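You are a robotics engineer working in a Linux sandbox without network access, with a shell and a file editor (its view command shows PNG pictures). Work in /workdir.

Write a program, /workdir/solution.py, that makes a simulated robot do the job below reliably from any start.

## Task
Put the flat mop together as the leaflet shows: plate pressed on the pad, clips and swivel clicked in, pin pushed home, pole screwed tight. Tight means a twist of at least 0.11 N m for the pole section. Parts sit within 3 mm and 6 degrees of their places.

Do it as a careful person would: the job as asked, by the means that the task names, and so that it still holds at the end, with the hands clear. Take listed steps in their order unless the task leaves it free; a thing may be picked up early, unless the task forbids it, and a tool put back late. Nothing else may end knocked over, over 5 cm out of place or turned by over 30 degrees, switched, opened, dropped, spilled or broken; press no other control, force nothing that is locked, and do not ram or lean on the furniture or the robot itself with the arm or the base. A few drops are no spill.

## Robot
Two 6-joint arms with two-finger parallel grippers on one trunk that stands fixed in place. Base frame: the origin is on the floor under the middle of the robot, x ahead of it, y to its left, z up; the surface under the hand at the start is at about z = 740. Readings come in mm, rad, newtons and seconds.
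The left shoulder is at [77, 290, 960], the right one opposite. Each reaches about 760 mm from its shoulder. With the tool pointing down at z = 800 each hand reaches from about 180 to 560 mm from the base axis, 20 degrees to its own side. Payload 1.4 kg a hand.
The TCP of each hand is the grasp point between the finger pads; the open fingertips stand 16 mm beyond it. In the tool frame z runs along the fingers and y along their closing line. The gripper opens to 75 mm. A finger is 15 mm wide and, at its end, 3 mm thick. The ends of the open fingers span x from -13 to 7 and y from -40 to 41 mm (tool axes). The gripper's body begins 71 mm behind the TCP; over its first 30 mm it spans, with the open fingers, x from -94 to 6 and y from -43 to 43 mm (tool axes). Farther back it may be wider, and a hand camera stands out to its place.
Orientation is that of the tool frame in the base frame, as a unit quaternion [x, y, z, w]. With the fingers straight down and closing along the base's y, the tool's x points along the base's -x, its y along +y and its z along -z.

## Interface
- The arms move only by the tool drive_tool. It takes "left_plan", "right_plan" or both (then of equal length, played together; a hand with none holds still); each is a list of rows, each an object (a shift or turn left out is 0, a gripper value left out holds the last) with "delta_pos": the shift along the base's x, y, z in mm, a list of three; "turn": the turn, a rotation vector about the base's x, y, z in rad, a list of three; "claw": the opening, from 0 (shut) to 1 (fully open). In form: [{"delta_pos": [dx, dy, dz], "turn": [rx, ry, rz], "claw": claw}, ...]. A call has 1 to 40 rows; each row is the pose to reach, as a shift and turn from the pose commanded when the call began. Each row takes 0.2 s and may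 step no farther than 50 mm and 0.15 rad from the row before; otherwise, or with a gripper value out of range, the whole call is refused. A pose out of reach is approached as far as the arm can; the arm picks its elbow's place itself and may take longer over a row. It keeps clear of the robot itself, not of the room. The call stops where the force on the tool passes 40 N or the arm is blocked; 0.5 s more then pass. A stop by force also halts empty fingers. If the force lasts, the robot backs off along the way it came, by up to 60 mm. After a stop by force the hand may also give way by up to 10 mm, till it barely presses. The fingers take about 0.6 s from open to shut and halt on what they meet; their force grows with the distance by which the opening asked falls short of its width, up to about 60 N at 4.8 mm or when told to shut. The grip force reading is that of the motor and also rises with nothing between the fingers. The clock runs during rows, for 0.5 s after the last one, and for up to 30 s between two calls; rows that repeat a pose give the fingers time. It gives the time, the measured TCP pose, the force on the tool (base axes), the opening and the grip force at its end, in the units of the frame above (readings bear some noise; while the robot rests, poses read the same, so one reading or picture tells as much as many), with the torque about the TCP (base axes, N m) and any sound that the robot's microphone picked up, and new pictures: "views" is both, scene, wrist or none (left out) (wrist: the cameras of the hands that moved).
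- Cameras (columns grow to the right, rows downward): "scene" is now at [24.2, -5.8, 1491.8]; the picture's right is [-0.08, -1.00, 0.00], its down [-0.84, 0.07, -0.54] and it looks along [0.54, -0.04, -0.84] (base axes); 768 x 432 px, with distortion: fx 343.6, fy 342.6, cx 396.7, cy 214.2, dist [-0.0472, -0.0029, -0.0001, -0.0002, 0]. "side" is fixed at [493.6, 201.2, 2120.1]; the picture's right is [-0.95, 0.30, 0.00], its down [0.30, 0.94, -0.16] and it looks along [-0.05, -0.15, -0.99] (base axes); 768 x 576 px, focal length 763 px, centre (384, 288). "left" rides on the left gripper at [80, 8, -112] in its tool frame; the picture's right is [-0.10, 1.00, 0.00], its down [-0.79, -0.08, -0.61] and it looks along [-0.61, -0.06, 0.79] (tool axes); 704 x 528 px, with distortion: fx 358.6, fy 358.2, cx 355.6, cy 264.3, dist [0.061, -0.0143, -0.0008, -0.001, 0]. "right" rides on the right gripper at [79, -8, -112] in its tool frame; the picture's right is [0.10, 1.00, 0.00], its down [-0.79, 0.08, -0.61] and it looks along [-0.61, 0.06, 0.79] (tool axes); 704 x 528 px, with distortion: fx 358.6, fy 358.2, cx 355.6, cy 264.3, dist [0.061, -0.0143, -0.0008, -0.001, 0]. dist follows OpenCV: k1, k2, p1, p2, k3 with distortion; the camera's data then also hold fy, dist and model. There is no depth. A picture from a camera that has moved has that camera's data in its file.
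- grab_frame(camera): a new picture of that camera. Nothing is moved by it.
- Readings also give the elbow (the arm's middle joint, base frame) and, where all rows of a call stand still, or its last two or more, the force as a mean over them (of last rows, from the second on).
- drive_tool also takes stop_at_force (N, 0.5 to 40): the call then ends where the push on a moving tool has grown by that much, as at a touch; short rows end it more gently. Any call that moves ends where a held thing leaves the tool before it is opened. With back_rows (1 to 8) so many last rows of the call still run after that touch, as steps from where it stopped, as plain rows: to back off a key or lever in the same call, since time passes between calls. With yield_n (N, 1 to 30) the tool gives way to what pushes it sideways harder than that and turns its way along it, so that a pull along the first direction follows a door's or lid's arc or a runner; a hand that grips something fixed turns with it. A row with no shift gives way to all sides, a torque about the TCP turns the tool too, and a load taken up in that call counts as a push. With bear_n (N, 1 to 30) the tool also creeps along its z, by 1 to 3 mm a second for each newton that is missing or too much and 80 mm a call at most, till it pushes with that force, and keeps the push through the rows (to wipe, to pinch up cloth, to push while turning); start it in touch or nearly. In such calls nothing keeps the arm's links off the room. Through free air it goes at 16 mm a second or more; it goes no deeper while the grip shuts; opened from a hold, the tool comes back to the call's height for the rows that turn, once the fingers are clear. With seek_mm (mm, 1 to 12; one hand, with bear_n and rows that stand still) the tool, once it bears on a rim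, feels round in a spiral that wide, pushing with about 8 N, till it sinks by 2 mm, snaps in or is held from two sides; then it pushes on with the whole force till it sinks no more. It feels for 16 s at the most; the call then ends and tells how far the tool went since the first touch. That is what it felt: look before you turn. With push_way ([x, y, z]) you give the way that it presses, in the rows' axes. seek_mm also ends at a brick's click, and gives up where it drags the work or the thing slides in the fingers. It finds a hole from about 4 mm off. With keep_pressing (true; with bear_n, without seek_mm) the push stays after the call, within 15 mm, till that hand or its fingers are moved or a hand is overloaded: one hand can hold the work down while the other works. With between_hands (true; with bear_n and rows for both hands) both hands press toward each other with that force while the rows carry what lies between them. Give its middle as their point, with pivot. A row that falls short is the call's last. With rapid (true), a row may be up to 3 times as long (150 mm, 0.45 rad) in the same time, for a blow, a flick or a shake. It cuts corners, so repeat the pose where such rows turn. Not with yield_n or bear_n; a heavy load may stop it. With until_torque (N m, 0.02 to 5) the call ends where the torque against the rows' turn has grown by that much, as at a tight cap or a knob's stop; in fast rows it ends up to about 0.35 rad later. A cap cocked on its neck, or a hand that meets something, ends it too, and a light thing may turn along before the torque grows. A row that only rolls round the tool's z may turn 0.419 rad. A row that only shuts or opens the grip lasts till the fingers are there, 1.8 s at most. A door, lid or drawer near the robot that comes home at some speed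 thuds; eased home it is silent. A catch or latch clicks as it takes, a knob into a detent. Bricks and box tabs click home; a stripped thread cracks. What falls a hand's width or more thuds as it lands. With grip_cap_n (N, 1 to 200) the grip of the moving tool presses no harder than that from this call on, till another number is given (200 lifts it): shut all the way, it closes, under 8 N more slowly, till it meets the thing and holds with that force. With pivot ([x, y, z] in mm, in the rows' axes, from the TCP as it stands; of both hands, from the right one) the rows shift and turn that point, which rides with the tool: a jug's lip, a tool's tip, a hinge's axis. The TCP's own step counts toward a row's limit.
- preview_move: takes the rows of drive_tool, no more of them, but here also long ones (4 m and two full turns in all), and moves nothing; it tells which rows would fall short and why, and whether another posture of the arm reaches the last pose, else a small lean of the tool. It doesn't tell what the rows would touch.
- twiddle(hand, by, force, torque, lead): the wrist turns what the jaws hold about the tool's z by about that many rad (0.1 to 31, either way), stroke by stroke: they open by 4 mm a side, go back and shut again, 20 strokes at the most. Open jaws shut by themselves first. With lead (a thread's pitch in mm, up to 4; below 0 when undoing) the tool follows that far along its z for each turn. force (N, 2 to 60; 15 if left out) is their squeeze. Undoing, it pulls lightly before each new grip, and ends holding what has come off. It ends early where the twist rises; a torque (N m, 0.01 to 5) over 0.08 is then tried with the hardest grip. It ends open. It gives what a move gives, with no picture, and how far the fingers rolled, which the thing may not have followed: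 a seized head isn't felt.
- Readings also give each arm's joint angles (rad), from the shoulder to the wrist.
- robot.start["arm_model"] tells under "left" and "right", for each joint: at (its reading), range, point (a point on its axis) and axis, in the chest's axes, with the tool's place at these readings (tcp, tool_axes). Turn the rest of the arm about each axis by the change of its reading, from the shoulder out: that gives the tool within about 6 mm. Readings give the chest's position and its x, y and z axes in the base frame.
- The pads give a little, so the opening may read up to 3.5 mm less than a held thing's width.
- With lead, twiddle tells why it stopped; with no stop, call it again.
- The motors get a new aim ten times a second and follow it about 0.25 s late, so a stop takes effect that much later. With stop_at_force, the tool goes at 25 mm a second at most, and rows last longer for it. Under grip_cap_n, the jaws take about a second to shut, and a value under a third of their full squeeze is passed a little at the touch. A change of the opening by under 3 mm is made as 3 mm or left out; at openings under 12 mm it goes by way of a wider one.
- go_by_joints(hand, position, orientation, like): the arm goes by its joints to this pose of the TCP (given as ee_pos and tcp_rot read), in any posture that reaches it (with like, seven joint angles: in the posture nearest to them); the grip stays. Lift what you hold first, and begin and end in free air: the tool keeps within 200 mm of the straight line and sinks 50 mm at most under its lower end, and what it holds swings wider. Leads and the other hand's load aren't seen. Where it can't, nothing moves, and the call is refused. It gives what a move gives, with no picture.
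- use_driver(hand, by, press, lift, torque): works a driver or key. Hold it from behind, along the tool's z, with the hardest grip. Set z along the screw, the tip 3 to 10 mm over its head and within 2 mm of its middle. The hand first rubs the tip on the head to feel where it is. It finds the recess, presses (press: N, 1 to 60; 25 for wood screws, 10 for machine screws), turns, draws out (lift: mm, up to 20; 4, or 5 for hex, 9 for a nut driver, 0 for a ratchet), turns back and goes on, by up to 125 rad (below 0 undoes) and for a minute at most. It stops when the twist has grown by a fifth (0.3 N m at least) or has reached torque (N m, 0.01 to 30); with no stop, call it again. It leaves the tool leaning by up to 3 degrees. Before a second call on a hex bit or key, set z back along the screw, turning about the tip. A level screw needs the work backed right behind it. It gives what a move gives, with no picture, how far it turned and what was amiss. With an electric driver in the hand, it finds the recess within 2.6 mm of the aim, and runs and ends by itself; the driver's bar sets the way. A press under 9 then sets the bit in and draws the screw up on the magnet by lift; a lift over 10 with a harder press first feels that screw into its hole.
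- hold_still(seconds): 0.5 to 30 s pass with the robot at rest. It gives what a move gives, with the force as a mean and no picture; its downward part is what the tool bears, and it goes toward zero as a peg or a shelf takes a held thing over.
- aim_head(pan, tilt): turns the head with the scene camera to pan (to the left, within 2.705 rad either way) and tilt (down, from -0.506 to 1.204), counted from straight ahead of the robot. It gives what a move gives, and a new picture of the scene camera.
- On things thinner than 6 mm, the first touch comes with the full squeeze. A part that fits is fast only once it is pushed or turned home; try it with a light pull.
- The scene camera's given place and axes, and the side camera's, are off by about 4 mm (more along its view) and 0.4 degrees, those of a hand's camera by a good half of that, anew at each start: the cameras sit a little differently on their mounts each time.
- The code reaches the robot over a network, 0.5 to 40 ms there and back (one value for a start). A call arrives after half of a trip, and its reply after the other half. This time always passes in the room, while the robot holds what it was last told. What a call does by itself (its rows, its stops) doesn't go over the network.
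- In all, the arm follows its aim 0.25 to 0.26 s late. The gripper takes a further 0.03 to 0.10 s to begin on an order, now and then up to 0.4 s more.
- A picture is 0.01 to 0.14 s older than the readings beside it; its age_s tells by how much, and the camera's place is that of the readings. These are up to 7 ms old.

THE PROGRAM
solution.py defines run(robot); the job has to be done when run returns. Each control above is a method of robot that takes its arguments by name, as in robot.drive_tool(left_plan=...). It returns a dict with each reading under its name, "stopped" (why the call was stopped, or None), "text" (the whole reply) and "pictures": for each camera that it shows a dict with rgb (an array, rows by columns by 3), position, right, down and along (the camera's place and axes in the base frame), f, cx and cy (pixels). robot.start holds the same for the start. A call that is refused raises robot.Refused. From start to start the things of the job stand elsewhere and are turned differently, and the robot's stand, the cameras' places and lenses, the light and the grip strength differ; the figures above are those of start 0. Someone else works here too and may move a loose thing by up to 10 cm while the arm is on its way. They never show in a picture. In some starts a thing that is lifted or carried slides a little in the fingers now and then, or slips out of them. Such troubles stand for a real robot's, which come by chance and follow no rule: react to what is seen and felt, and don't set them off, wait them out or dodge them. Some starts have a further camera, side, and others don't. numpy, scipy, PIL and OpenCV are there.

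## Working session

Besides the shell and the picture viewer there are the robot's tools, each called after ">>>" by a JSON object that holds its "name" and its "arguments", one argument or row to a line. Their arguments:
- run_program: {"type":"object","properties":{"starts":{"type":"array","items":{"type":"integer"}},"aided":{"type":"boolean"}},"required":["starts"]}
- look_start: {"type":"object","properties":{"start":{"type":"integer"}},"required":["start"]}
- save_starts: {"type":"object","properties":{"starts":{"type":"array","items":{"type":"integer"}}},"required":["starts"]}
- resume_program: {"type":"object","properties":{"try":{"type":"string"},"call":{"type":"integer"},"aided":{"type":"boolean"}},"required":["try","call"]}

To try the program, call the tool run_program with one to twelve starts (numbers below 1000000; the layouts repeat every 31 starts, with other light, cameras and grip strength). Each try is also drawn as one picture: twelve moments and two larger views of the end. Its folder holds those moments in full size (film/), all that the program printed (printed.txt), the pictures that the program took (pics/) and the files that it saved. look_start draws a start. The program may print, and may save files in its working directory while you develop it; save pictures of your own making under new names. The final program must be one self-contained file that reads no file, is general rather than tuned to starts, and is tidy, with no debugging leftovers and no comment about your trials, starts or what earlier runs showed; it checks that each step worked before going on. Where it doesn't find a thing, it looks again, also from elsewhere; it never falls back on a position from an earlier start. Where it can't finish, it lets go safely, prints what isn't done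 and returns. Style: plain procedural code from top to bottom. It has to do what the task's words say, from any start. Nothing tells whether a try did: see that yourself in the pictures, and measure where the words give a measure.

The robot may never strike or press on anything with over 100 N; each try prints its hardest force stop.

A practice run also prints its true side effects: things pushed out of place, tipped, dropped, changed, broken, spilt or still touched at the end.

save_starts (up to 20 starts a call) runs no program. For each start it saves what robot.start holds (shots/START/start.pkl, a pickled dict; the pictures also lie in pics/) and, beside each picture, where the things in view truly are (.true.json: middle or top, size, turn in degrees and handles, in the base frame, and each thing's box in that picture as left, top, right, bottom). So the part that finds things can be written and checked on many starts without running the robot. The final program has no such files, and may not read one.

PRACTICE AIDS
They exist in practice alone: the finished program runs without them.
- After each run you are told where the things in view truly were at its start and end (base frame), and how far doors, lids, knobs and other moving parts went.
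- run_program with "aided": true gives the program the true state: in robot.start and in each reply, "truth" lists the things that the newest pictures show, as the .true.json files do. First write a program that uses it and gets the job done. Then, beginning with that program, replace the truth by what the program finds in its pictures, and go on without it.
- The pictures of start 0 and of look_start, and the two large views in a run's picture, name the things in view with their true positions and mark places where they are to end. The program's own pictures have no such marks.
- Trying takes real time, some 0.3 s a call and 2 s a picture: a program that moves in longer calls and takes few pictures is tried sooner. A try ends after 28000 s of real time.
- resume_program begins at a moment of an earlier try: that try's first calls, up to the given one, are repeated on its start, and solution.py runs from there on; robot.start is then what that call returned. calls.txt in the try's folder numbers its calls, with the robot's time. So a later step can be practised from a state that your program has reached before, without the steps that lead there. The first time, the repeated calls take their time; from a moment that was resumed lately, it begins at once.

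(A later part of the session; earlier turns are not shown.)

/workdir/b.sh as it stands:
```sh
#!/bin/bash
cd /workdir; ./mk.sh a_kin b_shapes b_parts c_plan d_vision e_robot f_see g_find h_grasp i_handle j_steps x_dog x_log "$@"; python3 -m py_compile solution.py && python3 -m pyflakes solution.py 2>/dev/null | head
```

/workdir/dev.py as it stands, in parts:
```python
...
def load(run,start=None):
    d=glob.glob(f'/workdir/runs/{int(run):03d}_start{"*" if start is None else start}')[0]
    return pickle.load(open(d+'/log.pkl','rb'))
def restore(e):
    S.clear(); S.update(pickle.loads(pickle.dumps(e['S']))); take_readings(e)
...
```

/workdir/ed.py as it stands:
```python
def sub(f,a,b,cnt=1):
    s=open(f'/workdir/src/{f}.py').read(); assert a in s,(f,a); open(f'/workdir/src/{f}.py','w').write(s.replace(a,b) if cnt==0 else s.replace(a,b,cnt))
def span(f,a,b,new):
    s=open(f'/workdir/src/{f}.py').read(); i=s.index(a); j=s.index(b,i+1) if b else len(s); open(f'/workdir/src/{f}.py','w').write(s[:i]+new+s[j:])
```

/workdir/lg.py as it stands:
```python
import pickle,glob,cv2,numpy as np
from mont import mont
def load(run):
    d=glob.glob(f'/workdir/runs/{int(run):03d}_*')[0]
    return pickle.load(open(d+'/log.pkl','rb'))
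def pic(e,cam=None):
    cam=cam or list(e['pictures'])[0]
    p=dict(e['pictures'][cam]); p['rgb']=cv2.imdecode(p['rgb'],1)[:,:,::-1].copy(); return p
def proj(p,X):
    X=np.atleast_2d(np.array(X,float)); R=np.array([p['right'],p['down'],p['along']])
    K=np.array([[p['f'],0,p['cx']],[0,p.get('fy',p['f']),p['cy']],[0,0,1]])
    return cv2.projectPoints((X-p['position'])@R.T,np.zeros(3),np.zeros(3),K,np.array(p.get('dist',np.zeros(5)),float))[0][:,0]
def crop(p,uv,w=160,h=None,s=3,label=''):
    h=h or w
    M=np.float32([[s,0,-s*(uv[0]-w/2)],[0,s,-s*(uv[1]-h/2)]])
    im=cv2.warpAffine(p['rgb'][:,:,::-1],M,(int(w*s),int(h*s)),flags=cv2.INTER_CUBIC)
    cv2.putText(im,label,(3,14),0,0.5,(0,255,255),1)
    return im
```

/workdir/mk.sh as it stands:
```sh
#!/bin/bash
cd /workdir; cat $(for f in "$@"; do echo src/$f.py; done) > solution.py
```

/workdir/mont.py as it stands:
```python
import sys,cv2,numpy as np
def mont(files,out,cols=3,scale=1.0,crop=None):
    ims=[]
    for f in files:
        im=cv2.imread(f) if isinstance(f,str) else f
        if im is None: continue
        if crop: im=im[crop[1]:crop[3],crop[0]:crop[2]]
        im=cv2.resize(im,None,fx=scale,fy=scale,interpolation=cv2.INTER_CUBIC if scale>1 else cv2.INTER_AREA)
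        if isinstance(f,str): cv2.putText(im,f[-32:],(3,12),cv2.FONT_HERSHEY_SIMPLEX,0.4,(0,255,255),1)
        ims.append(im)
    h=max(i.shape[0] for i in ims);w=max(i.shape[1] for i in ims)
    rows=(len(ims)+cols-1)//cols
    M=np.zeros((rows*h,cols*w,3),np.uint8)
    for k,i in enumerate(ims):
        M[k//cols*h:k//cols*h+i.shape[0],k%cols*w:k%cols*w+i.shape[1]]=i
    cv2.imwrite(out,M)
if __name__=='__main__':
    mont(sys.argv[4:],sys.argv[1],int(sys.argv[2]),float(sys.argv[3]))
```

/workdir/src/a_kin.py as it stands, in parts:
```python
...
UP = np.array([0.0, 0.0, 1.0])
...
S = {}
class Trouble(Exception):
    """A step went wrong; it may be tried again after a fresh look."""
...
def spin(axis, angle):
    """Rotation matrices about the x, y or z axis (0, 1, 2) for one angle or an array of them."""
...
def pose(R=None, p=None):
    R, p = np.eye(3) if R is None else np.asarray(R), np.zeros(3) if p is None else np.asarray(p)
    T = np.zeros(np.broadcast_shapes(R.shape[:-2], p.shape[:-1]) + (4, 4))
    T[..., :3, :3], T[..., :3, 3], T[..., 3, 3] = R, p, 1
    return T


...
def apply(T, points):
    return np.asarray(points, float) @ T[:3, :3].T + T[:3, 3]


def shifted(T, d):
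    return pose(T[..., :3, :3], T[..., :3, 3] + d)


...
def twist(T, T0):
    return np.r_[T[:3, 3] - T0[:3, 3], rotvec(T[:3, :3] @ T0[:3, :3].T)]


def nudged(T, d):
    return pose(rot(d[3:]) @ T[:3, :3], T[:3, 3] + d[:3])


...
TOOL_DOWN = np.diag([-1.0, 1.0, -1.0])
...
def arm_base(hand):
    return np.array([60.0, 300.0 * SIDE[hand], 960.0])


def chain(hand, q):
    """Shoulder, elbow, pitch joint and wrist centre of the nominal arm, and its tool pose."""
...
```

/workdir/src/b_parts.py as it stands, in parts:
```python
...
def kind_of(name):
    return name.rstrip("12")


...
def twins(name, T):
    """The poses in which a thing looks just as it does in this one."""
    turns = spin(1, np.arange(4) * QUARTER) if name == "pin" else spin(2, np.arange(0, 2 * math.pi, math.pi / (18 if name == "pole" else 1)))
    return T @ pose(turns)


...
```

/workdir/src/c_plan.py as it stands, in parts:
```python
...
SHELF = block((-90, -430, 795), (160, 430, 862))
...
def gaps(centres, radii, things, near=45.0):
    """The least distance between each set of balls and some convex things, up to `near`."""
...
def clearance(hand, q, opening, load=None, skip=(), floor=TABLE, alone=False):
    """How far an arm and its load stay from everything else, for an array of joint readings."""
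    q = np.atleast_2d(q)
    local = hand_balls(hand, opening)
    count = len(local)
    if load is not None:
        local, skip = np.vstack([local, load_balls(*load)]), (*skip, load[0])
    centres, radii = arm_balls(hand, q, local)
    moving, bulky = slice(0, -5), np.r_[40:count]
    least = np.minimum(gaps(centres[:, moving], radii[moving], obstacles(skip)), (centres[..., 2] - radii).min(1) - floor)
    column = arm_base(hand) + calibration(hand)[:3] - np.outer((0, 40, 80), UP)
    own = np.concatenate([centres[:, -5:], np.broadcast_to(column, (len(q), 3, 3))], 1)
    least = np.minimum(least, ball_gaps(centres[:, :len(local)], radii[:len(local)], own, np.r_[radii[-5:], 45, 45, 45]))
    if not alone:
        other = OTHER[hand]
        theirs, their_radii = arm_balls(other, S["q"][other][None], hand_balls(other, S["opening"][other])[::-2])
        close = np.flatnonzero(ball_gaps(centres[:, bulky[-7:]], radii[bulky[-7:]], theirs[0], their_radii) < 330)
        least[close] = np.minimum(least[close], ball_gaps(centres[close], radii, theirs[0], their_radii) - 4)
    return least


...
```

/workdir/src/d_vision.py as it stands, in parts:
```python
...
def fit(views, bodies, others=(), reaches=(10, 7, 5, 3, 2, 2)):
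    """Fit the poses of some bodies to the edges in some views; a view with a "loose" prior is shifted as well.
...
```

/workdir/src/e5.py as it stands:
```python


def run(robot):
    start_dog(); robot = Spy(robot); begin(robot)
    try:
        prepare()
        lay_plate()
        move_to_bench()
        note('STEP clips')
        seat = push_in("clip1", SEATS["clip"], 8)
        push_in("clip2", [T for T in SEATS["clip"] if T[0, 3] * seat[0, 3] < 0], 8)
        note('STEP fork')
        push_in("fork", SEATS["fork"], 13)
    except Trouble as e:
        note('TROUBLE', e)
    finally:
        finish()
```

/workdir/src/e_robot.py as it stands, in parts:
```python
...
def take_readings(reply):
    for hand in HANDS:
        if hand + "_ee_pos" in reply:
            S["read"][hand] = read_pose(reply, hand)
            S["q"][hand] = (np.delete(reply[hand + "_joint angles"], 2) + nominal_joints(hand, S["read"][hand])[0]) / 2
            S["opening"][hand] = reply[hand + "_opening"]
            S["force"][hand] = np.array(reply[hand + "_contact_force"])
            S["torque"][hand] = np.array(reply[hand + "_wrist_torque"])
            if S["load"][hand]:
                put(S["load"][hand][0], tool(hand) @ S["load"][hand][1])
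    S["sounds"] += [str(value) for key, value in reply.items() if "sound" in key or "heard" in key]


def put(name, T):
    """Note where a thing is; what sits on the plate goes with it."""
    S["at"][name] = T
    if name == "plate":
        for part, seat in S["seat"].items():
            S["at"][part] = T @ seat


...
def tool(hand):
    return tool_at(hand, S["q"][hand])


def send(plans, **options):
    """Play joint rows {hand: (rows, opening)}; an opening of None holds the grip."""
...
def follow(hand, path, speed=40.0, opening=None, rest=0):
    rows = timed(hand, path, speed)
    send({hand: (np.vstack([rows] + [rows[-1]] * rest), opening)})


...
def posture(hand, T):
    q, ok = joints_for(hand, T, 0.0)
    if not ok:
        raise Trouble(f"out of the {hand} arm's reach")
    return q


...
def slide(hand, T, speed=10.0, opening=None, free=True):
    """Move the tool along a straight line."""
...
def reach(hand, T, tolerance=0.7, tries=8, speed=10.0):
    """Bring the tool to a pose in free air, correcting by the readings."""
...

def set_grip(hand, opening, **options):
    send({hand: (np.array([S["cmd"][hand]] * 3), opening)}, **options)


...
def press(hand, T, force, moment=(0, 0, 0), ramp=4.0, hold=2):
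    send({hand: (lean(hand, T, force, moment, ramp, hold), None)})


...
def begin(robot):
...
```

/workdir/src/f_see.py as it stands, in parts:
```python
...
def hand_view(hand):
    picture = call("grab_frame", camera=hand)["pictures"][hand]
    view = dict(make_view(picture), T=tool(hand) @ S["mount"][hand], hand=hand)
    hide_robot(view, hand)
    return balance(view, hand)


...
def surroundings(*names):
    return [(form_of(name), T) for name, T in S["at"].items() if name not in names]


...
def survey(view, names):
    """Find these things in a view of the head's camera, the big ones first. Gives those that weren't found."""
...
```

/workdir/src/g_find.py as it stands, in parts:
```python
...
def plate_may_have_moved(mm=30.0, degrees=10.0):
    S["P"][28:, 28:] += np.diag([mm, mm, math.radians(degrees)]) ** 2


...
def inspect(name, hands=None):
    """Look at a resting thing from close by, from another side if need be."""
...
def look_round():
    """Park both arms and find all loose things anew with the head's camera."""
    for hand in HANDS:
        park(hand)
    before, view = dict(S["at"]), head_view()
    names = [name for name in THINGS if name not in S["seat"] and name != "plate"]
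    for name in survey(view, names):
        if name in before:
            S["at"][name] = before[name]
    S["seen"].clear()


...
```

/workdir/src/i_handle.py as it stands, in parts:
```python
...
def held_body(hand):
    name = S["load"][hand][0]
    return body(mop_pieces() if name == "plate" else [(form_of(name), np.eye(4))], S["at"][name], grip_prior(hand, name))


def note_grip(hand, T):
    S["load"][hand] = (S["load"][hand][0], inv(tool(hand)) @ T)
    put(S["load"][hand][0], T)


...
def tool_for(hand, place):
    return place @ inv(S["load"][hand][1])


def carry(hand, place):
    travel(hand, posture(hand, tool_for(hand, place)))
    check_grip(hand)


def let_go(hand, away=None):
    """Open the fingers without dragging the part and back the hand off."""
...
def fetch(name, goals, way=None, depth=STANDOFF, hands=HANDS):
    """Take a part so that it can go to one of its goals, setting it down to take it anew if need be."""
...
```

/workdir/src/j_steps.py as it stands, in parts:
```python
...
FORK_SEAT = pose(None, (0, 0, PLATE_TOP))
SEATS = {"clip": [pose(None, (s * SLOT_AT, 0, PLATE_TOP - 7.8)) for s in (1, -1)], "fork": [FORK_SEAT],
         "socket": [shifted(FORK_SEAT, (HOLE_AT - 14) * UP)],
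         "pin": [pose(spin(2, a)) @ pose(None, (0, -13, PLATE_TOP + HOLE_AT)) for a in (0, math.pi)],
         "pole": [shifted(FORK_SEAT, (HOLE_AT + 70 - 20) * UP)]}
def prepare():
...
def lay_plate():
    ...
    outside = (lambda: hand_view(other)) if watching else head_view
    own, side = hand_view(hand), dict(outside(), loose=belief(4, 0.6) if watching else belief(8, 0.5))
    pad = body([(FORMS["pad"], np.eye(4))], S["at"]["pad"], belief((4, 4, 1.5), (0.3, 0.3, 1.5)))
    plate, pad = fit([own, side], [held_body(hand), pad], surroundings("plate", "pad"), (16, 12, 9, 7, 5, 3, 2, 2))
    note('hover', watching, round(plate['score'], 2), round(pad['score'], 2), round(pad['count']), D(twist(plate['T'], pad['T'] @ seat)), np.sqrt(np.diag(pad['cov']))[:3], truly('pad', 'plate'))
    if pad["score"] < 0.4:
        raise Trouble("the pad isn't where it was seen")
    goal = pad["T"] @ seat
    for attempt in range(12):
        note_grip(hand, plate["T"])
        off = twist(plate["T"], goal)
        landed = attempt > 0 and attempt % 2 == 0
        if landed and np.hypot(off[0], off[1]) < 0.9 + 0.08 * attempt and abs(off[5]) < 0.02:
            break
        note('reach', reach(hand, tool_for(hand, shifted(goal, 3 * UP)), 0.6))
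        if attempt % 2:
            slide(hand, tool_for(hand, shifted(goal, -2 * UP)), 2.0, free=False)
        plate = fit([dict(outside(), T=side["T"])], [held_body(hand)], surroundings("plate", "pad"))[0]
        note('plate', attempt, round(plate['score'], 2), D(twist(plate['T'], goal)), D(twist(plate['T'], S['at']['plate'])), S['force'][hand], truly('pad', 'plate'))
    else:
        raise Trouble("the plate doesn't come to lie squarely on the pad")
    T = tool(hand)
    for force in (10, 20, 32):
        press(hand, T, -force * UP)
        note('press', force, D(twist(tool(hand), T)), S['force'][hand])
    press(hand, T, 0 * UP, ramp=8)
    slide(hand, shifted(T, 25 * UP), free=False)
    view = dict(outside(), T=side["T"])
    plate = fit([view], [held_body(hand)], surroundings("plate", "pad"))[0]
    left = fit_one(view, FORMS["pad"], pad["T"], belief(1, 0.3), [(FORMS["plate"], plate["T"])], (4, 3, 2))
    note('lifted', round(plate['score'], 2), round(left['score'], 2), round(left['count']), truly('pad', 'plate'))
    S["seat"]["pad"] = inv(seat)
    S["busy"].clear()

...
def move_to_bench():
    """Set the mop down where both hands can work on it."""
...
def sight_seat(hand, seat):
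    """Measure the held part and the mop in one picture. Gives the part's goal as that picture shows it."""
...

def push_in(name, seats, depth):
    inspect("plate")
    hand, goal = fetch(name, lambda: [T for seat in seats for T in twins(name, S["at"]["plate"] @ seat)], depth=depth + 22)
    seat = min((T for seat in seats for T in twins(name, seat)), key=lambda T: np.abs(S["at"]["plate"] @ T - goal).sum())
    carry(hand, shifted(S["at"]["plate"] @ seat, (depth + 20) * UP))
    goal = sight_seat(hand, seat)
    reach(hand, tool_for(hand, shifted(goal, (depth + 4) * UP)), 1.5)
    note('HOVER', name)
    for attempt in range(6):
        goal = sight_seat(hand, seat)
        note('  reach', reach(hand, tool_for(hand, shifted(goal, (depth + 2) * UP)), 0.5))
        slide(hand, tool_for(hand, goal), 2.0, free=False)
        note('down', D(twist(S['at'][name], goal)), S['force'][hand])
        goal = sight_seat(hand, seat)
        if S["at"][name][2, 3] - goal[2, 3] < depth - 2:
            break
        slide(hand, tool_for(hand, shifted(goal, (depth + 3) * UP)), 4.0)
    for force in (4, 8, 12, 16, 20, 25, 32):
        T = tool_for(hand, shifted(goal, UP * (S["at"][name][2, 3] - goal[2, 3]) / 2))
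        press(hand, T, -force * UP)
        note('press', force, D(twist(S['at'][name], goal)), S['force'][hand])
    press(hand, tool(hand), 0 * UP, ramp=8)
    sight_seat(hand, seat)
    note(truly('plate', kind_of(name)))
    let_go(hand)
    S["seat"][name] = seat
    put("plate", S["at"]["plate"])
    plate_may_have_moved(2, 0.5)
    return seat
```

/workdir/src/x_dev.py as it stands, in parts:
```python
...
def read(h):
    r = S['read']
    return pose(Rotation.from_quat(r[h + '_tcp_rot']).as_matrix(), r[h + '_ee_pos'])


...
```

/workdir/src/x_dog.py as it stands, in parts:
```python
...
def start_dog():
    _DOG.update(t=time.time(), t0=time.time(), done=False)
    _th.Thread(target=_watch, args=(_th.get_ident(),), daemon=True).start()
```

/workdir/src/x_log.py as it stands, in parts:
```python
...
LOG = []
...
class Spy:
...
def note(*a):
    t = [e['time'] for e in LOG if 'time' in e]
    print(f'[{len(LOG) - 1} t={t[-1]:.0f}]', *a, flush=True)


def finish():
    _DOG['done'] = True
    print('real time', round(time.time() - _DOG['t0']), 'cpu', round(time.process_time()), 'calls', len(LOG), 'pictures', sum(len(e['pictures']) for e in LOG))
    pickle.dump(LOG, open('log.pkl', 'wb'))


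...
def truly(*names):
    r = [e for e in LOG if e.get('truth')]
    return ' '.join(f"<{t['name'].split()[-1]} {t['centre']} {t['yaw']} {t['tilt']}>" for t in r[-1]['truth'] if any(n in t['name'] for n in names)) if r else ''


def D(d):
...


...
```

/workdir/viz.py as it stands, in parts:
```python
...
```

```bash
cd /workdir; grep -v calibrate runs/013_start13/printed.txt | sed -n 3,18p | cut -c1-250; echo; grep -v calibrate runs/013_start3/printed.txt | sed -n 3,28p | cut -c1-250; cat > t13.py <<'EOF'
exec(open('dev.py').read())
L=load(13,3); restore(L[120]); print(np.degrees(S['q']['right']), tool('right')[:3,3]); print([p.round() for p in chain('right',S['q']['right'])[:4]]); print(S['mount']['right'][:3,3], apply(S['read']['right'],S['mount']['right'][:3,3]), S['read']['right'].round(2))
EOF
python3 t13.py
```

```text
[19 t=45] spot pad (0.98, 234, 9, array([-1.38, -2.38, -1.57, -0.31, -0.12, -0.83]))
[19 t=45] plan plate right final 40.6 tilts [5. 5.] [404.05 -54.87 749.  ]
[26 t=54] at grasp [ 0.12  0.04 -0.87  0.3   0.02 -0.11]
[27 t=56] gripped plate 40.3 40.6
[29 t=57] load plate 0.81 123 [ 0.95  0.12 -0.47  0.14 -0.25 -0.04]
[33 t=65] hover True 0.82 0.92 136 [-0.81 -0.63 31.3   0.37 -0.36 -0.  ] [0.35 0.64 1.03] <pad [401.0, -52.0, 744.0] -90.0 0> <plate [400.0, -52.0, 792.0] 90.0 0>
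[37 t=69] reach 0.5044717658952733
[38 t=69] plate 0 0.86 [ 1.   -0.61  2.97 -0.15  0.17  0.11] [ 0.85 -0.29 -0.24 -0.16 -0.13  0.17] [-1.2 -0.2 -1.2] <pad [401.0, -52.0, 744.0] -90.0 0> <plate [401.0, -52.0, 764.0] 90.0 1>
[46 t=76] reach 1.394927293989259
[48 t=78] plate 1 0.61 [ 5.64  2.78  3.77  0.69 -1.06 -0.25] [ 2.12  0.04  2.55  0.2  -0.35 -0.22] [-0.9 -0.5 -1. ] <pad [406.0, -48.0, 746.0] -90.0 1> <plate [404.0, -50.0, 763.0] 90.0 1>
[57 t=86] reach 0.7950957879009162
[58 t=86] plate 2 0.64 [ 2.69  0.78  2.82  0.44 -0.28  0.19] [ 2.05  0.19 -0.06  0.28 -0.13  0.17] [ 0.   0.6 -1.3] <pad [403.0, -51.0, 745.0] -90.0 0> <plate [401.0, -52.0, 761.0] 90.0 0>
[66 t=94] reach 2.1801288871564117
[68 t=95] plate 3 0.66 [ 1.61  0.8   2.45  0.34 -0.87 -0.28] [ 0.11 -1.09  0.39 -0.01 -0.35 -0.18] [-1.7 -0.5  1.8] <pad [401.0, -51.0, 745.0] -90.0 0> <plate [399.0, -52.0, 761.0] 90.0 0>
[76 t=102] reach 1.2473550188522498
[77 t=102] plate 4 0.65 [ 2.03  1.5   2.9   0.34 -0.41 -0.11] [ 0.85  0.89  0.14  0.17 -0.2  -0.06] [0.5 1.2 2.1] <pad [401.0, -50.0, 745.0] -90.0 1> <plate [400.0, -51.0, 762.0] 90.0 1>

[19 t=48] spot pad (0.99, 198, 9, array([ 0.71, -0.5 , -0.71, -0.  ,  0.11, -0.11]))
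[19 t=48] plan plate right final 40.6 tilts [5. 5.] [426.3  -52.67 749.  ]
[25 t=57] at grasp [-0.2  -0.68 -0.53 -0.16 -0.11 -0.03]
[26 t=59] gripped plate 40.2 40.6
[28 t=60] load plate 0.8 120 [ 0.02  0.15 -0.1  -0.02 -0.01  0.01]
[32 t=68] hover True 0.86 0.88 132 [ 0.71  1.4  32.81  0.04 -0.6  -0.28] [0.32 0.57 0.74] <pad [422.0, -52.0, 744.0] -99.0 0> <plate [423.0, -50.0, 794.0] -100.0 0>
[41 t=77] reach 0.6113132753146596
[42 t=77] plate 0 0.83 [ 0.43 -0.97  2.26 -0.13 -0.03  0.4 ] [ 0.6  -0.82  0.17 -0.09 -0.15  0.11] [ 0.1  0.2 -2.1] <pad [422.0, -52.0, 744.0] -99.0 0> <plate [422.0, -53.0, 763.0] -99.0 1>
[50 t=85] reach 1.759355110664942
[52 t=86] plate 1 0.72 [ 3.35  1.66  2.89  0.27 -0.76 -0.21] [ 0.26  0.6   0.64 -0.12 -0.2  -0.14] [-1.4 -0.4 -1.1] <pad [425.0, -50.0, 747.0] -99.0 1> <plate [424.0, -50.0, 763.0] -100.0 1>
[56 t=90] reach 0.5986213739759261
[57 t=90] plate 2 0.71 [ 0.52  0.12  2.53  0.    0.02 -0.05] [ 0.37 -0.19  0.3   0.1   0.15 -0.05] [ 1.   1.  -1.9] <pad [422.0, -53.0, 746.0] -99.0 1> <plate [422.0, -52.0, 763.0] -99.0 1>
[58 t=91] reach 0.5751329734585457
[60 t=92] plate 3 0.71 [ 0.57  0.04  2.2  -0.04 -0.05 -0.06] [-0.13 -0.15 -0.06 -0.09 -0.11 -0.02] [0.2 1.7 0.3] <pad [422.0, -52.0, 746.0] -99.0 1> <plate [422.0, -52.0, 762.0] -99.0 1>
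[61 t=94] press 10 [-0.97 -0.31 -2.78 -0.11  0.05 -0.  ] [-1.4 -0.4  9. ]
[62 t=96] press 20 [-1.39  0.1  -4.53 -0.15  0.1   0.06] [-1.   0.3 18.4]
[63 t=98] press 32 [-4.81 -1.36 -8.92 -0.55  0.78  0.08] [-1.7 -1.5 28.6]
[66 t=102] lifted 0.76 0.0 0 <pad [421.0, -54.0, 764.0] -99.0 1> <plate [420.0, -53.0, 781.0] -99.0 1>
[66 t=102] bench [390. -40. 749.] 1.1946345630541075
[69 t=108] load plate 0.72 108 [-0.21  1.07  0.88  0.02 -0.04  0.02]
[72 t=112] set down plate [-0.24  0.24  0.91  0.07 -0.05  0.04]
[75 t=115] STEP clips
[80 t=125] spot clip1 (0.71, 60, 0.86, array([ 1.44,  0.9 , -2.2 ,  0.03,  0.1 , -0.8 ]))
[80 t=125] plan clip1 left final 26 tilts [0.11 0.  ] [409.51  93.56 752.2 ]
[82 t=128] spot clip1 (0.88, 74, 9, array([ 0.2 ,  0.97,  1.14, -0.08, -0.16,  0.27]))
[84 t=129] spot clip1 (0.87, 73, 9, array([-0.12, -0.16, -0.19, -0.17, -0.26, -0.08]))
[  72.69   70.7    34.75   74.16   89.56 -106.2 ] [266.42 193.84 793.71]
[array([  66., -281.,  960.]), array([ 140.,  -43., 1047.]), array([ 215.,  198., 1040.]), array([215., 198., 966.])]
[  77.72   -7.15 -111.95] [336.9  203.47 910.94] [[  1.    -0.02  -0.01 258.4 ]
 [ -0.02  -1.     0.01 199.  ]
 [ -0.01  -0.01  -1.   799.4 ]
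 [  0.     0.     0.     1.  ]]
```

View /workdir/runs/013_start3/film.png

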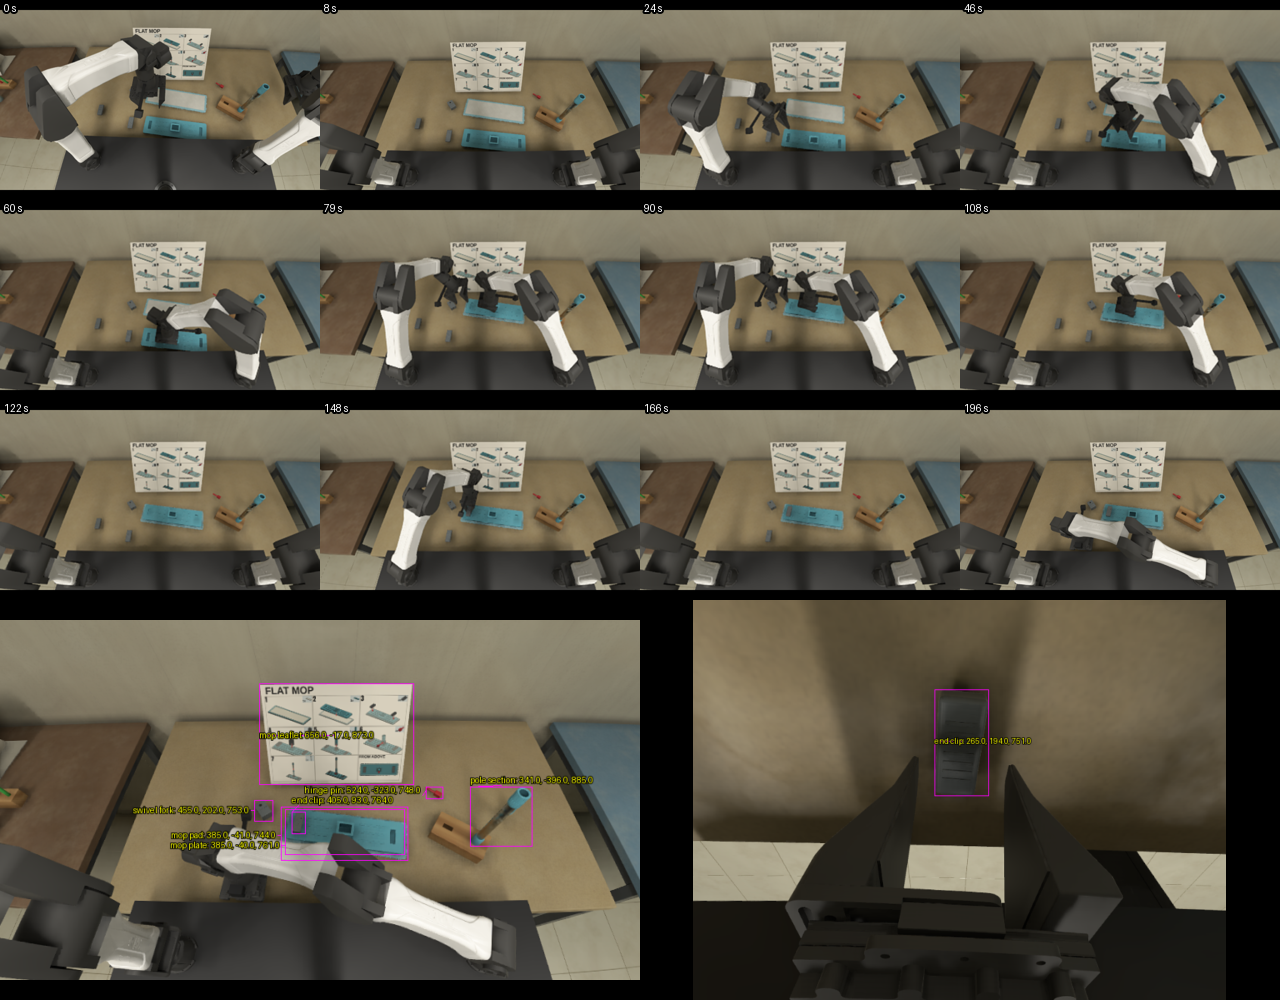

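```bash
cd /workdir; cat > src/e7.py <<'EOF'

def run(robot):
    start_dog(); robot = Spy(robot); begin(robot)
    R = {}
    try:
        rng = np.random.default_rng(1)
        h = 'right'; S['at'] = {}
        follow(h, [posture(h, pose(spin(2, -0.5) @ TOOL_DOWN, (400, -120, 900)))], 20)
        home = tool(h)
        for trial in range(48):
            mode = trial % 4; n0 = len(LOG)
            G = nudged(home, np.r_[rng.uniform(-25, 25, 2), rng.uniform(-30, 0), rng.uniform(-0.1, 0.1, 3)])
            slide(h, shifted(G, 28 * UP))
            lat = lambda: np.linalg.norm(twist(G, tool(h))[:2])
            def drop(mm, n):
                q = S['q'][h]; d = posture(h, shifted(tool(h), -mm * UP)) - q
                send({h: (np.linspace(S['cmd'][h], S['cmd'][h] + d, n + 1)[1:], None)})
            if mode in (0, 1):
                reach(h, shifted(G, 5 * UP), 0.6); before = lat()
                slide(h, G, 2.0 if mode == 0 else 10.0)
            else:
                off = np.zeros(3)
                for k in range(6):
                    if k: slide(h, shifted(G, 17 * UP + off))
                    slide(h, shifted(G, 5 * UP + off), 4.0)
                    e = twist(G, tool(h))[:3] * (1, 1, 0)
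                    if lat() < 0.7 + 0.08 * k: break
                    off += e / (k + 1.5)
                before = lat()
                drop(5, 3 if mode == 2 else 1)
            R.setdefault(mode, []).append([before, lat(), twist(G, tool(h))[2], len(LOG) - n0])
        for m, E in R.items():
            E = np.array(E); print(m, 'before, lateral, z, calls', np.sqrt((E ** 2).mean(0)), E[:, 1])
    finally:
        finish()
EOF
./b.sh e7
```

```text
(no output)
```

>>> {"name": "run_program", "arguments": {
  "starts": [3,13],
  "aided": true
}}

```text
start 3: the program ran to its end; ended at 367 s after 300 calls; force stops 0; side effects: none; picture: runs/014_start3/film.png
truly, at the start (base frame, mm): mop pad middle [422.0, -52.0, 744.0], turned -99.0 degrees; mop plate middle [242.0, -43.0, 752.0], turned -97.0 degrees; pole socket middle [438.0, -520.0, 782.0], turned -65.0 degrees; hinge pin middle [524.0, -323.0, 748.0], turned -38.0 degrees; end clip middle [265.0, 194.0, 751.0], turned 87.0 degrees; end clip middle [335.0, 376.0, 751.0], turned -89.0 degrees; swivel fork middle [455.0, 202.0, 753.0], turned 126.0 degrees; pole section middle [341.0, -396.0, 885.0], turned -124.0 degrees; mop parts holder middle [363.0, -363.0, 758.0], turned -124.0 degrees; mop leaflet middle [656.0, -17.0, 873.0], turned -89.0 degrees
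truly, at the end (base frame, mm): mop pad middle [422.0, -52.0, 744.0], turned -99.0 degrees; mop plate middle [242.0, -43.0, 752.0], turned -97.0 degrees; pole socket middle [438.0, -520.0, 782.0], turned -65.0 degrees; hinge pin middle [524.0, -323.0, 748.0], turned -38.0 degrees; end clip middle [265.0, 194.0, 751.0], turned 87.0 degrees; end clip middle [335.0, 376.0, 751.0], turned -89.0 degrees; swivel fork middle [455.0, 202.0, 753.0], turned 126.0 degrees; pole section middle [341.0, -396.0, 885.0], turned -124.0 degrees; mop leaflet middle [656.0, -17.0, 873.0], turned -89.0 degrees; mop parts holder middle [363.0, -363.0, 758.0], turned -124.0 degrees
0 before, lateral, z, calls [1.03 0.96 1.68 8.35] [1.94 0.55 0.3  0.31 0.81 2.03 0.17 0.69 0.69 0.55 0.37 0.75]
1 before, lateral, z, calls [0.47 0.62 0.95 8.69] [0.9  0.35 0.57 0.58 0.78 0.4  0.32 0.86 0.49 0.4  0.88 0.5 ]
2 before, lateral, z, calls [0.37 0.71 2.07 5.  ] [0.23 0.29 0.67 1.25 0.5  0.42 0.76 0.79 0.55 0.28 0.94 0.98]
3 before, lateral, z, calls [0.56 0.96 2.35 4.93] [0.58 0.76 0.35 0.62 0.81 0.9  0.64 0.73 1.69 0.43 0.54 1.95]
real time 175 cpu 3 calls 301 pictures 4

start 13: the program ran to its end; ended at 407 s after 345 calls; force stops 0; side effects: none; picture: runs/014_start13/film.png
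truly, at the start (base frame, mm): mop pad middle [401.0, -52.0, 744.0], turned -90.0 degrees; mop plate middle [245.0, -15.0, 752.0], turned 78.0 degrees; pole socket middle [337.0, -328.0, 782.0], turned 21.0 degrees; hinge pin middle [314.0, -385.0, 748.0], turned 109.0 degrees; end clip middle [257.0, 278.0, 751.0], turned 169.0 degrees; end clip middle [443.0, 195.0, 751.0], turned -16.0 degrees; swivel fork middle [401.0, 316.0, 753.0], turned -98.0 degrees; pole section middle [442.0, -468.0, 885.0], turned -94.0 degrees; mop parts holder middle [444.0, -428.0, 758.0], turned -94.0 degrees
truly, at the end (base frame, mm): mop pad middle [401.0, -52.0, 744.0], turned -90.0 degrees; mop plate middle [245.0, -15.0, 752.0], turned 78.0 degrees; pole socket middle [337.0, -328.0, 782.0], turned 21.0 degrees; hinge pin middle [314.0, -385.0, 748.0], turned 109.0 degrees; end clip middle [257.0, 278.0, 751.0], turned 169.0 degrees; end clip middle [443.0, 195.0, 751.0], turned -16.0 degrees; swivel fork middle [401.0, 316.0, 753.0], turned -98.0 degrees; pole section middle [442.0, -468.0, 885.0], turned -94.0 degrees; mop leaflet middle [700.0, -204.0, 873.0], turned -81.0 degrees; mop parts holder middle [444.0, -428.0, 758.0], turned -94.0 degrees
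0 before, lateral, z, calls [0.84 0.89 1.52 9.31] [0.97 1.48 0.59 0.8  0.13 0.42 0.91 0.22 0.35 0.07 0.93 1.79]
1 before, lateral, z, calls [0.63 1.13 2.04 9.  ] [1.21 0.81 1.23 1.66 2.44 0.76 0.36 0.12 0.58 1.09 0.64 0.47]
2 before, lateral, z, calls [0.58 1.03 2.89 6.19] [0.16 0.5  0.57 1.59 1.29 0.94 1.1  2.03 0.43 0.97 0.67 0.46]
3 before, lateral, z, calls [0.52 0.97 2.48 6.24] [0.57 0.21 0.49 0.79 1.16 0.97 0.4  0.5  1.5  1.27 1.52 1.08]
real time 197 cpu 3 calls 346 pictures 4
```

```bash
cd /workdir; python3 - <<'EOF'
from ed import *
sub('c_plan','''    column = arm_base(hand)''','''    T = chain(hand, q)[4]
    unbent = local[:count, :3] @ T[:, :3, :3].transpose(0, 2, 1) + T[:, None, :3, 3]
    least = np.minimum(least, gaps(unbent, radii[:count] + 10, [(SHELF["planes"], SHELF["points"])]))
    column = arm_base(hand)''')
sub('e_robot','''def set_grip(''','''def advance(hand, shift, rows=2):
    """Move the command on by a small shift, leaving the joints' lag as it is."""
    step = posture(hand, shifted(tool(hand), shift)) - S["q"][hand]
    send({hand: (np.linspace(S["cmd"][hand], S["cmd"][hand] + step, rows + 1)[1:], None)})


def close_in(hand, T, way, tolerance):
    """Bring the tool along a straight way to just short of a pose; whenever it strays, it starts anew."""
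    lead = np.zeros(3)
    for attempt in range(8):
        if attempt or (T[:3, 3] - tool(hand)[:3, 3]) @ way < 11:
            slide(hand, shifted(T, lead - 17 * way))
        slide(hand, shifted(T, lead - 6.5 * way), 4.0)
        for _ in range(8):
            off = T[:3, 3] - tool(hand)[:3, 3]
            aside = off - (off @ way) * way
            if np.linalg.norm(aside) > tolerance + 0.1 * attempt + 0.2 * max(0, off @ way - 4):
                break
            if off @ way < 3:
                note('close_in', attempt, aside, off @ way)
                return
            advance(hand, 2 * way + 0.5 * aside)
        lead += aside / (attempt + 1.5)
    raise Trouble(f"the {hand} hand doesn't keep its line")


def set_grip(''')
sub('e_robot','''[str(value) for key, value in reply.items() if "sound" in key or "heard" in key]''','''[str(reply["heard"])] if reply.get("heard") else []''')
span('j_steps','''    for attempt in range(12):
        note_grip(hand, plate["T"])''','''    press(hand, T, 0 * UP, ramp=8)''','''    note_grip(hand, plate["T"])
    reach(hand, tool_for(hand, shifted(goal, 13 * UP)), 1.5, 2)
    plate = fit([dict(outside(), T=side["T"])], [held_body(hand)], surroundings("plate", "pad"))[0]
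    note('plate', round(plate['score'], 2), D(twist(plate['T'], goal)), D(twist(plate['T'], S['at']['plate'])), truly('pad', 'plate'))
    note_grip(hand, plate["T"])
    close_in(hand, tool_for(hand, goal), -UP, 0.7)
    advance(hand, -7 * UP, 5)
    plate = fit([dict(outside(), T=side["T"])], [held_body(hand)], surroundings("plate", "pad"))[0]
    note('landed', round(plate['score'], 2), D(twist(plate['T'], goal)), S['force'][hand], truly('pad', 'plate'))
    T = tool(hand)
    press(hand, T, -32 * UP)
''')
span('j_steps','def push_in(',None,'''def push_in(name, seats, depth, firm=True):
    inspect("plate")
    hand, goal = fetch(name, lambda: [T for seat in seats for T in twins(name, S["at"]["plate"] @ seat)], depth=depth + 22)
    seat = min((T for seat in seats for T in twins(name, seat)), key=lambda T: np.abs(S["at"]["plate"] @ T - goal).sum())
    carry(hand, shifted(S["at"]["plate"] @ seat, (depth + 20) * UP))
    goal = sight_seat(hand, seat)
    for attempt in range(6):
        reach(hand, tool_for(hand, shifted(goal, (depth + 12) * UP)), 1.5, 2)
        goal = sight_seat(hand, seat)
        close_in(hand, tool_for(hand, shifted(goal, depth * UP)), -UP, 0.6)
        advance(hand, -10 * UP, 5)
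        note('down', D(twist(S['at'][name], goal)), S['force'][hand])
        if S["at"][name][2, 3] - goal[2, 3] < depth - 2:
            slide(hand, tool_for(hand, shifted(goal, -UP)), 3.0, free=False)
        goal = sight_seat(hand, seat)
        if S["at"][name][2, 3] - goal[2, 3] < depth - 2.5:
            break
    S["sounds"].clear()
    for force in (4, 8, 12, 16, 20, 25, 32) if firm else (3, 6):
        T = tool_for(hand, shifted(goal, UP * (S["at"][name][2, 3] - goal[2, 3]) / 2))
        press(hand, T, -force * UP)
        note('press', force, D(twist(S['at'][name], goal)), S['force'][hand])
        if S["sounds"]:
            break
    press(hand, tool(hand), 0 * UP, ramp=8)
    sight_seat(hand, seat)
    let_go(hand)
    hand_view(hand)
    note(truly('plate', kind_of(name)))
    S["seat"][name] = seat
    put("plate", S["at"]["plate"])
    plate_may_have_moved(2, 0.5)
    return seat


def attempt(step, *arguments):
    for _ in range(3):
        try:
            note('STEP', step.__name__, arguments[:1])
            return step(*arguments)
        except Trouble as trouble:
            note('TROUBLE', trouble)
            if any(S["load"].values()):
                raise
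            S["busy"].clear()
            look_round()
            inspect("plate")
    raise Trouble("gave up")
''')
sub('g_find','''if name not in S["seat"] and name != "plate"]
    for name in survey(view, names):
        if name in before:
            S["at"][name] = before[name]
''','''if name not in S["seat"] and (name != "plate" or not S["seat"])]
    for name in survey(view, names):
        if name in before:
            S["at"][name] = before[name]
    if "plate" in names:
        plate_may_have_moved(10, 2)
''')
open('src/e5.py','w').write('''

def run(robot):
    start_dog(); robot = Spy(robot); begin(robot)
    try:
        prepare()
        attempt(lay_plate)
        move_to_bench()
        seat = attempt(push_in, "clip1", SEATS["clip"], 8)
        attempt(push_in, "clip2", [T for T in SEATS["clip"] if T[0, 3] * seat[0, 3] < 0], 8)
        attempt(push_in, "fork", SEATS["fork"], 13)
        attempt(push_in, "socket", SEATS["socket"], 26, False)
        note('STEP pin')
        inspect("plate")
    except Trouble as e:
        note('TROUBLE', e)
    finally:
        finish()
''')
sub('j_steps','PLATE_TOP - 7.8','PLATE_TOP - 7.3')
sub('x_log',"""def finish():
""","""def finish():
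    print('\\n' * 1200)
""")
sub('x_log',"""    print('\\n' * 1200)
""","""    print(' ' * 2600)
""")
EOF
./b.sh e5; cat > p.sh <<'EOF'
#!/bin/bash
# p.sh RUN START [from-pattern] : compact printed log
f=$(ls -d /workdir/runs/$(printf %03d $((10#$1)))_start$2)/printed.txt
sed -n "/${3:-.}/,\$p" $f | grep -v -e calibrate -e '^ *$' -e 'survey \[\]' -e '\] x \[' | sed -e 's/array//g' -e 's/  */ /g' -e 's/\.0\([], ]\)/\1/g' | cut -c1-${W:-210}
EOF
chmod +x p.sh
```

```text
(no output)
```

>>> {"name": "run_program", "arguments": {
  "starts": [13,3,21],
  "aided": true
}}

```text
start 13: the program ran to its end; ended at 216 s after 140 calls; force stops 0; side effects: none; picture: runs/015_start13/film.png
truly, at the start (base frame, mm): mop pad middle [401.0, -52.0, 744.0], turned -90.0 degrees; mop plate middle [245.0, -15.0, 752.0], turned 78.0 degrees; pole socket middle [337.0, -328.0, 782.0], turned 21.0 degrees; hinge pin middle [314.0, -385.0, 748.0], turned 109.0 degrees; end clip middle [257.0, 278.0, 751.0], turned 169.0 degrees; end clip middle [443.0, 195.0, 751.0], turned -16.0 degrees; swivel fork middle [401.0, 316.0, 753.0], turned -98.0 degrees; pole section middle [442.0, -468.0, 885.0], turned -94.0 degrees; mop parts holder middle [444.0, -428.0, 758.0], turned -94.0 degrees
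truly, at the end (base frame, mm): mop pad middle [371.0, -58.0, 744.0], turned -90.0 degrees; mop plate middle [371.0, -57.0, 761.0], turned 90.0 degrees; pole socket middle [337.0, -328.0, 782.0], turned 21.0 degrees; hinge pin middle [314.0, -385.0, 748.0], turned 109.0 degrees; end clip middle [371.0, -192.0, 765.0], turned 90.0 degrees; end clip middle [370.0, 78.0, 764.0], turned -90.0 degrees; swivel fork middle [401.0, 316.0, 753.0], turned -98.0 degrees; pole section middle [442.0, -468.0, 885.0], turned -94.0 degrees; mop parts holder middle [444.0, -428.0, 758.0], turned -94.0 degrees; mop leaflet middle [700.0, -204.0, 873.0], turned -81.0 degrees
                                                                                                                                                                                                                                                                                                                                                                                                                                                                                                                                                                                                                                                                                                                                                                                                                                                                                                                                                                                                                                                                                                                                                                                                                                                                                                                                                                                                                                                                                                                                                                                                                                                                                                                                                                                                   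                                                                                                                                                                                                                                                                                                                                                                                                                                                                                                                                                                                                                                                                                                                                                     
real time 172 cpu 11 calls 141 pictures 44

start 3: the program ran to its end; ended at 225 s after 143 calls; force stops 0; side effects: none; picture: runs/015_start3/film.png
truly, at the start (base frame, mm): mop pad middle [422.0, -52.0, 744.0], turned -99.0 degrees; mop plate middle [242.0, -43.0, 752.0], turned -97.0 degrees; pole socket middle [438.0, -520.0, 782.0], turned -65.0 degrees; hinge pin middle [524.0, -323.0, 748.0], turned -38.0 degrees; end clip middle [265.0, 194.0, 751.0], turned 87.0 degrees; end clip middle [335.0, 376.0, 751.0], turned -89.0 degrees; swivel fork middle [455.0, 202.0, 753.0], turned 126.0 degrees; pole section middle [341.0, -396.0, 885.0], turned -124.0 degrees; mop parts holder middle [363.0, -363.0, 758.0], turned -124.0 degrees; mop leaflet middle [656.0, -17.0, 873.0], turned -89.0 degrees
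truly, at the end (base frame, mm): mop pad middle [387.0, -38.0, 744.0], turned -99.0 degrees; mop plate middle [386.0, -39.0, 761.0], turned -99.0 degrees; pole socket middle [438.0, -520.0, 782.0], turned -65.0 degrees; hinge pin middle [524.0, -323.0, 748.0], turned -38.0 degrees; end clip middle [192.0, 276.0, 751.0], turned -13.0 degrees; end clip middle [406.0, 94.0, 764.0], turned -99.0 degrees; swivel fork middle [455.0, 202.0, 753.0], turned 126.0 degrees; pole section middle [341.0, -396.0, 885.0], turned -124.0 degrees; mop leaflet middle [656.0, -17.0, 873.0], turned -89.0 degrees
                                                                                                                                                                                                                                                                                                                                                                                                                                                                                                                                                                                                                                                                                                                                                                                                                                                                                                                                                                                                                                                                                                                                                                                                                                                                                                                                                                                                                                                                                                                                                                                                                                                                                                                                                                                                                                                                       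                                                                                                                                                                                                                                                                                                                                                                                                                                                                                                                                                                                                                                                                                 
real time 176 cpu 11 calls 144 pictures 42

start 21: the program ran to its end; ended at 223 s after 158 calls; force stops 0; side effects: fm clip1 is still touched; picture: runs/015_start21/film.png
truly, at the start (base frame, mm): mop pad middle [478.0, -74.0, 744.0], turned -91.0 degrees; mop plate middle [324.0, 5.0, 752.0], turned -87.0 degrees; pole socket middle [397.0, -360.0, 782.0], turned -36.0 degrees; hinge pin middle [313.0, -362.0, 748.0], turned -118.0 degrees; end clip middle [449.0, 140.0, 751.0], turned 103.0 degrees; end clip middle [304.0, 349.0, 751.0], turned -71.0 degrees; swivel fork middle [553.0, 162.0, 753.0], turned -157.0 degrees; pole section middle [525.0, -404.0, 885.0], turned -76.0 degrees; mop parts holder middle [515.0, -365.0, 758.0], turned -76.0 degrees; mop leaflet middle [732.0, -14.0, 873.0], turned -98.0 degrees
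truly, at the end (base frame, mm): mop pad middle [330.0, -38.0, 744.0], turned -82.0 degrees; mop plate middle [330.0, -37.0, 761.0], turned -82.0 degrees; pole socket middle [397.0, -360.0, 782.0], turned -36.0 degrees; hinge pin middle [313.0, -362.0, 748.0], turned -118.0 degrees; end clip middle [311.0, 96.0, 764.0], turned 98.0 degrees; end clip middle [349.0, -169.0, 777.0], turned 98.0 degrees; swivel fork middle [553.0, 162.0, 753.0], turned -157.0 degrees; pole section middle [525.0, -404.0, 885.0], turned -76.0 degrees; mop parts holder middle [515.0, -365.0, 758.0], turned -76.0 degrees; mop leaflet middle [732.0, -14.0, 873.0], turned -98.0 degrees
                                                                                                                                                                                                                                                                                                                                                                                                                                                                                                                                                                                                                                                                                                                                                                                                                                                                                                                                                                                                                                                                                                                                                                                                                                                                                                                                                                                                                                                                                                                                                                                                                                                                                                                                                                                                 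                                                                                                                                                                                                                                                                                                                                                                                                                                                                                                                                                                                                                                                                                                                                                        
real time 184 cpu 9 calls 159 pictures 40
```

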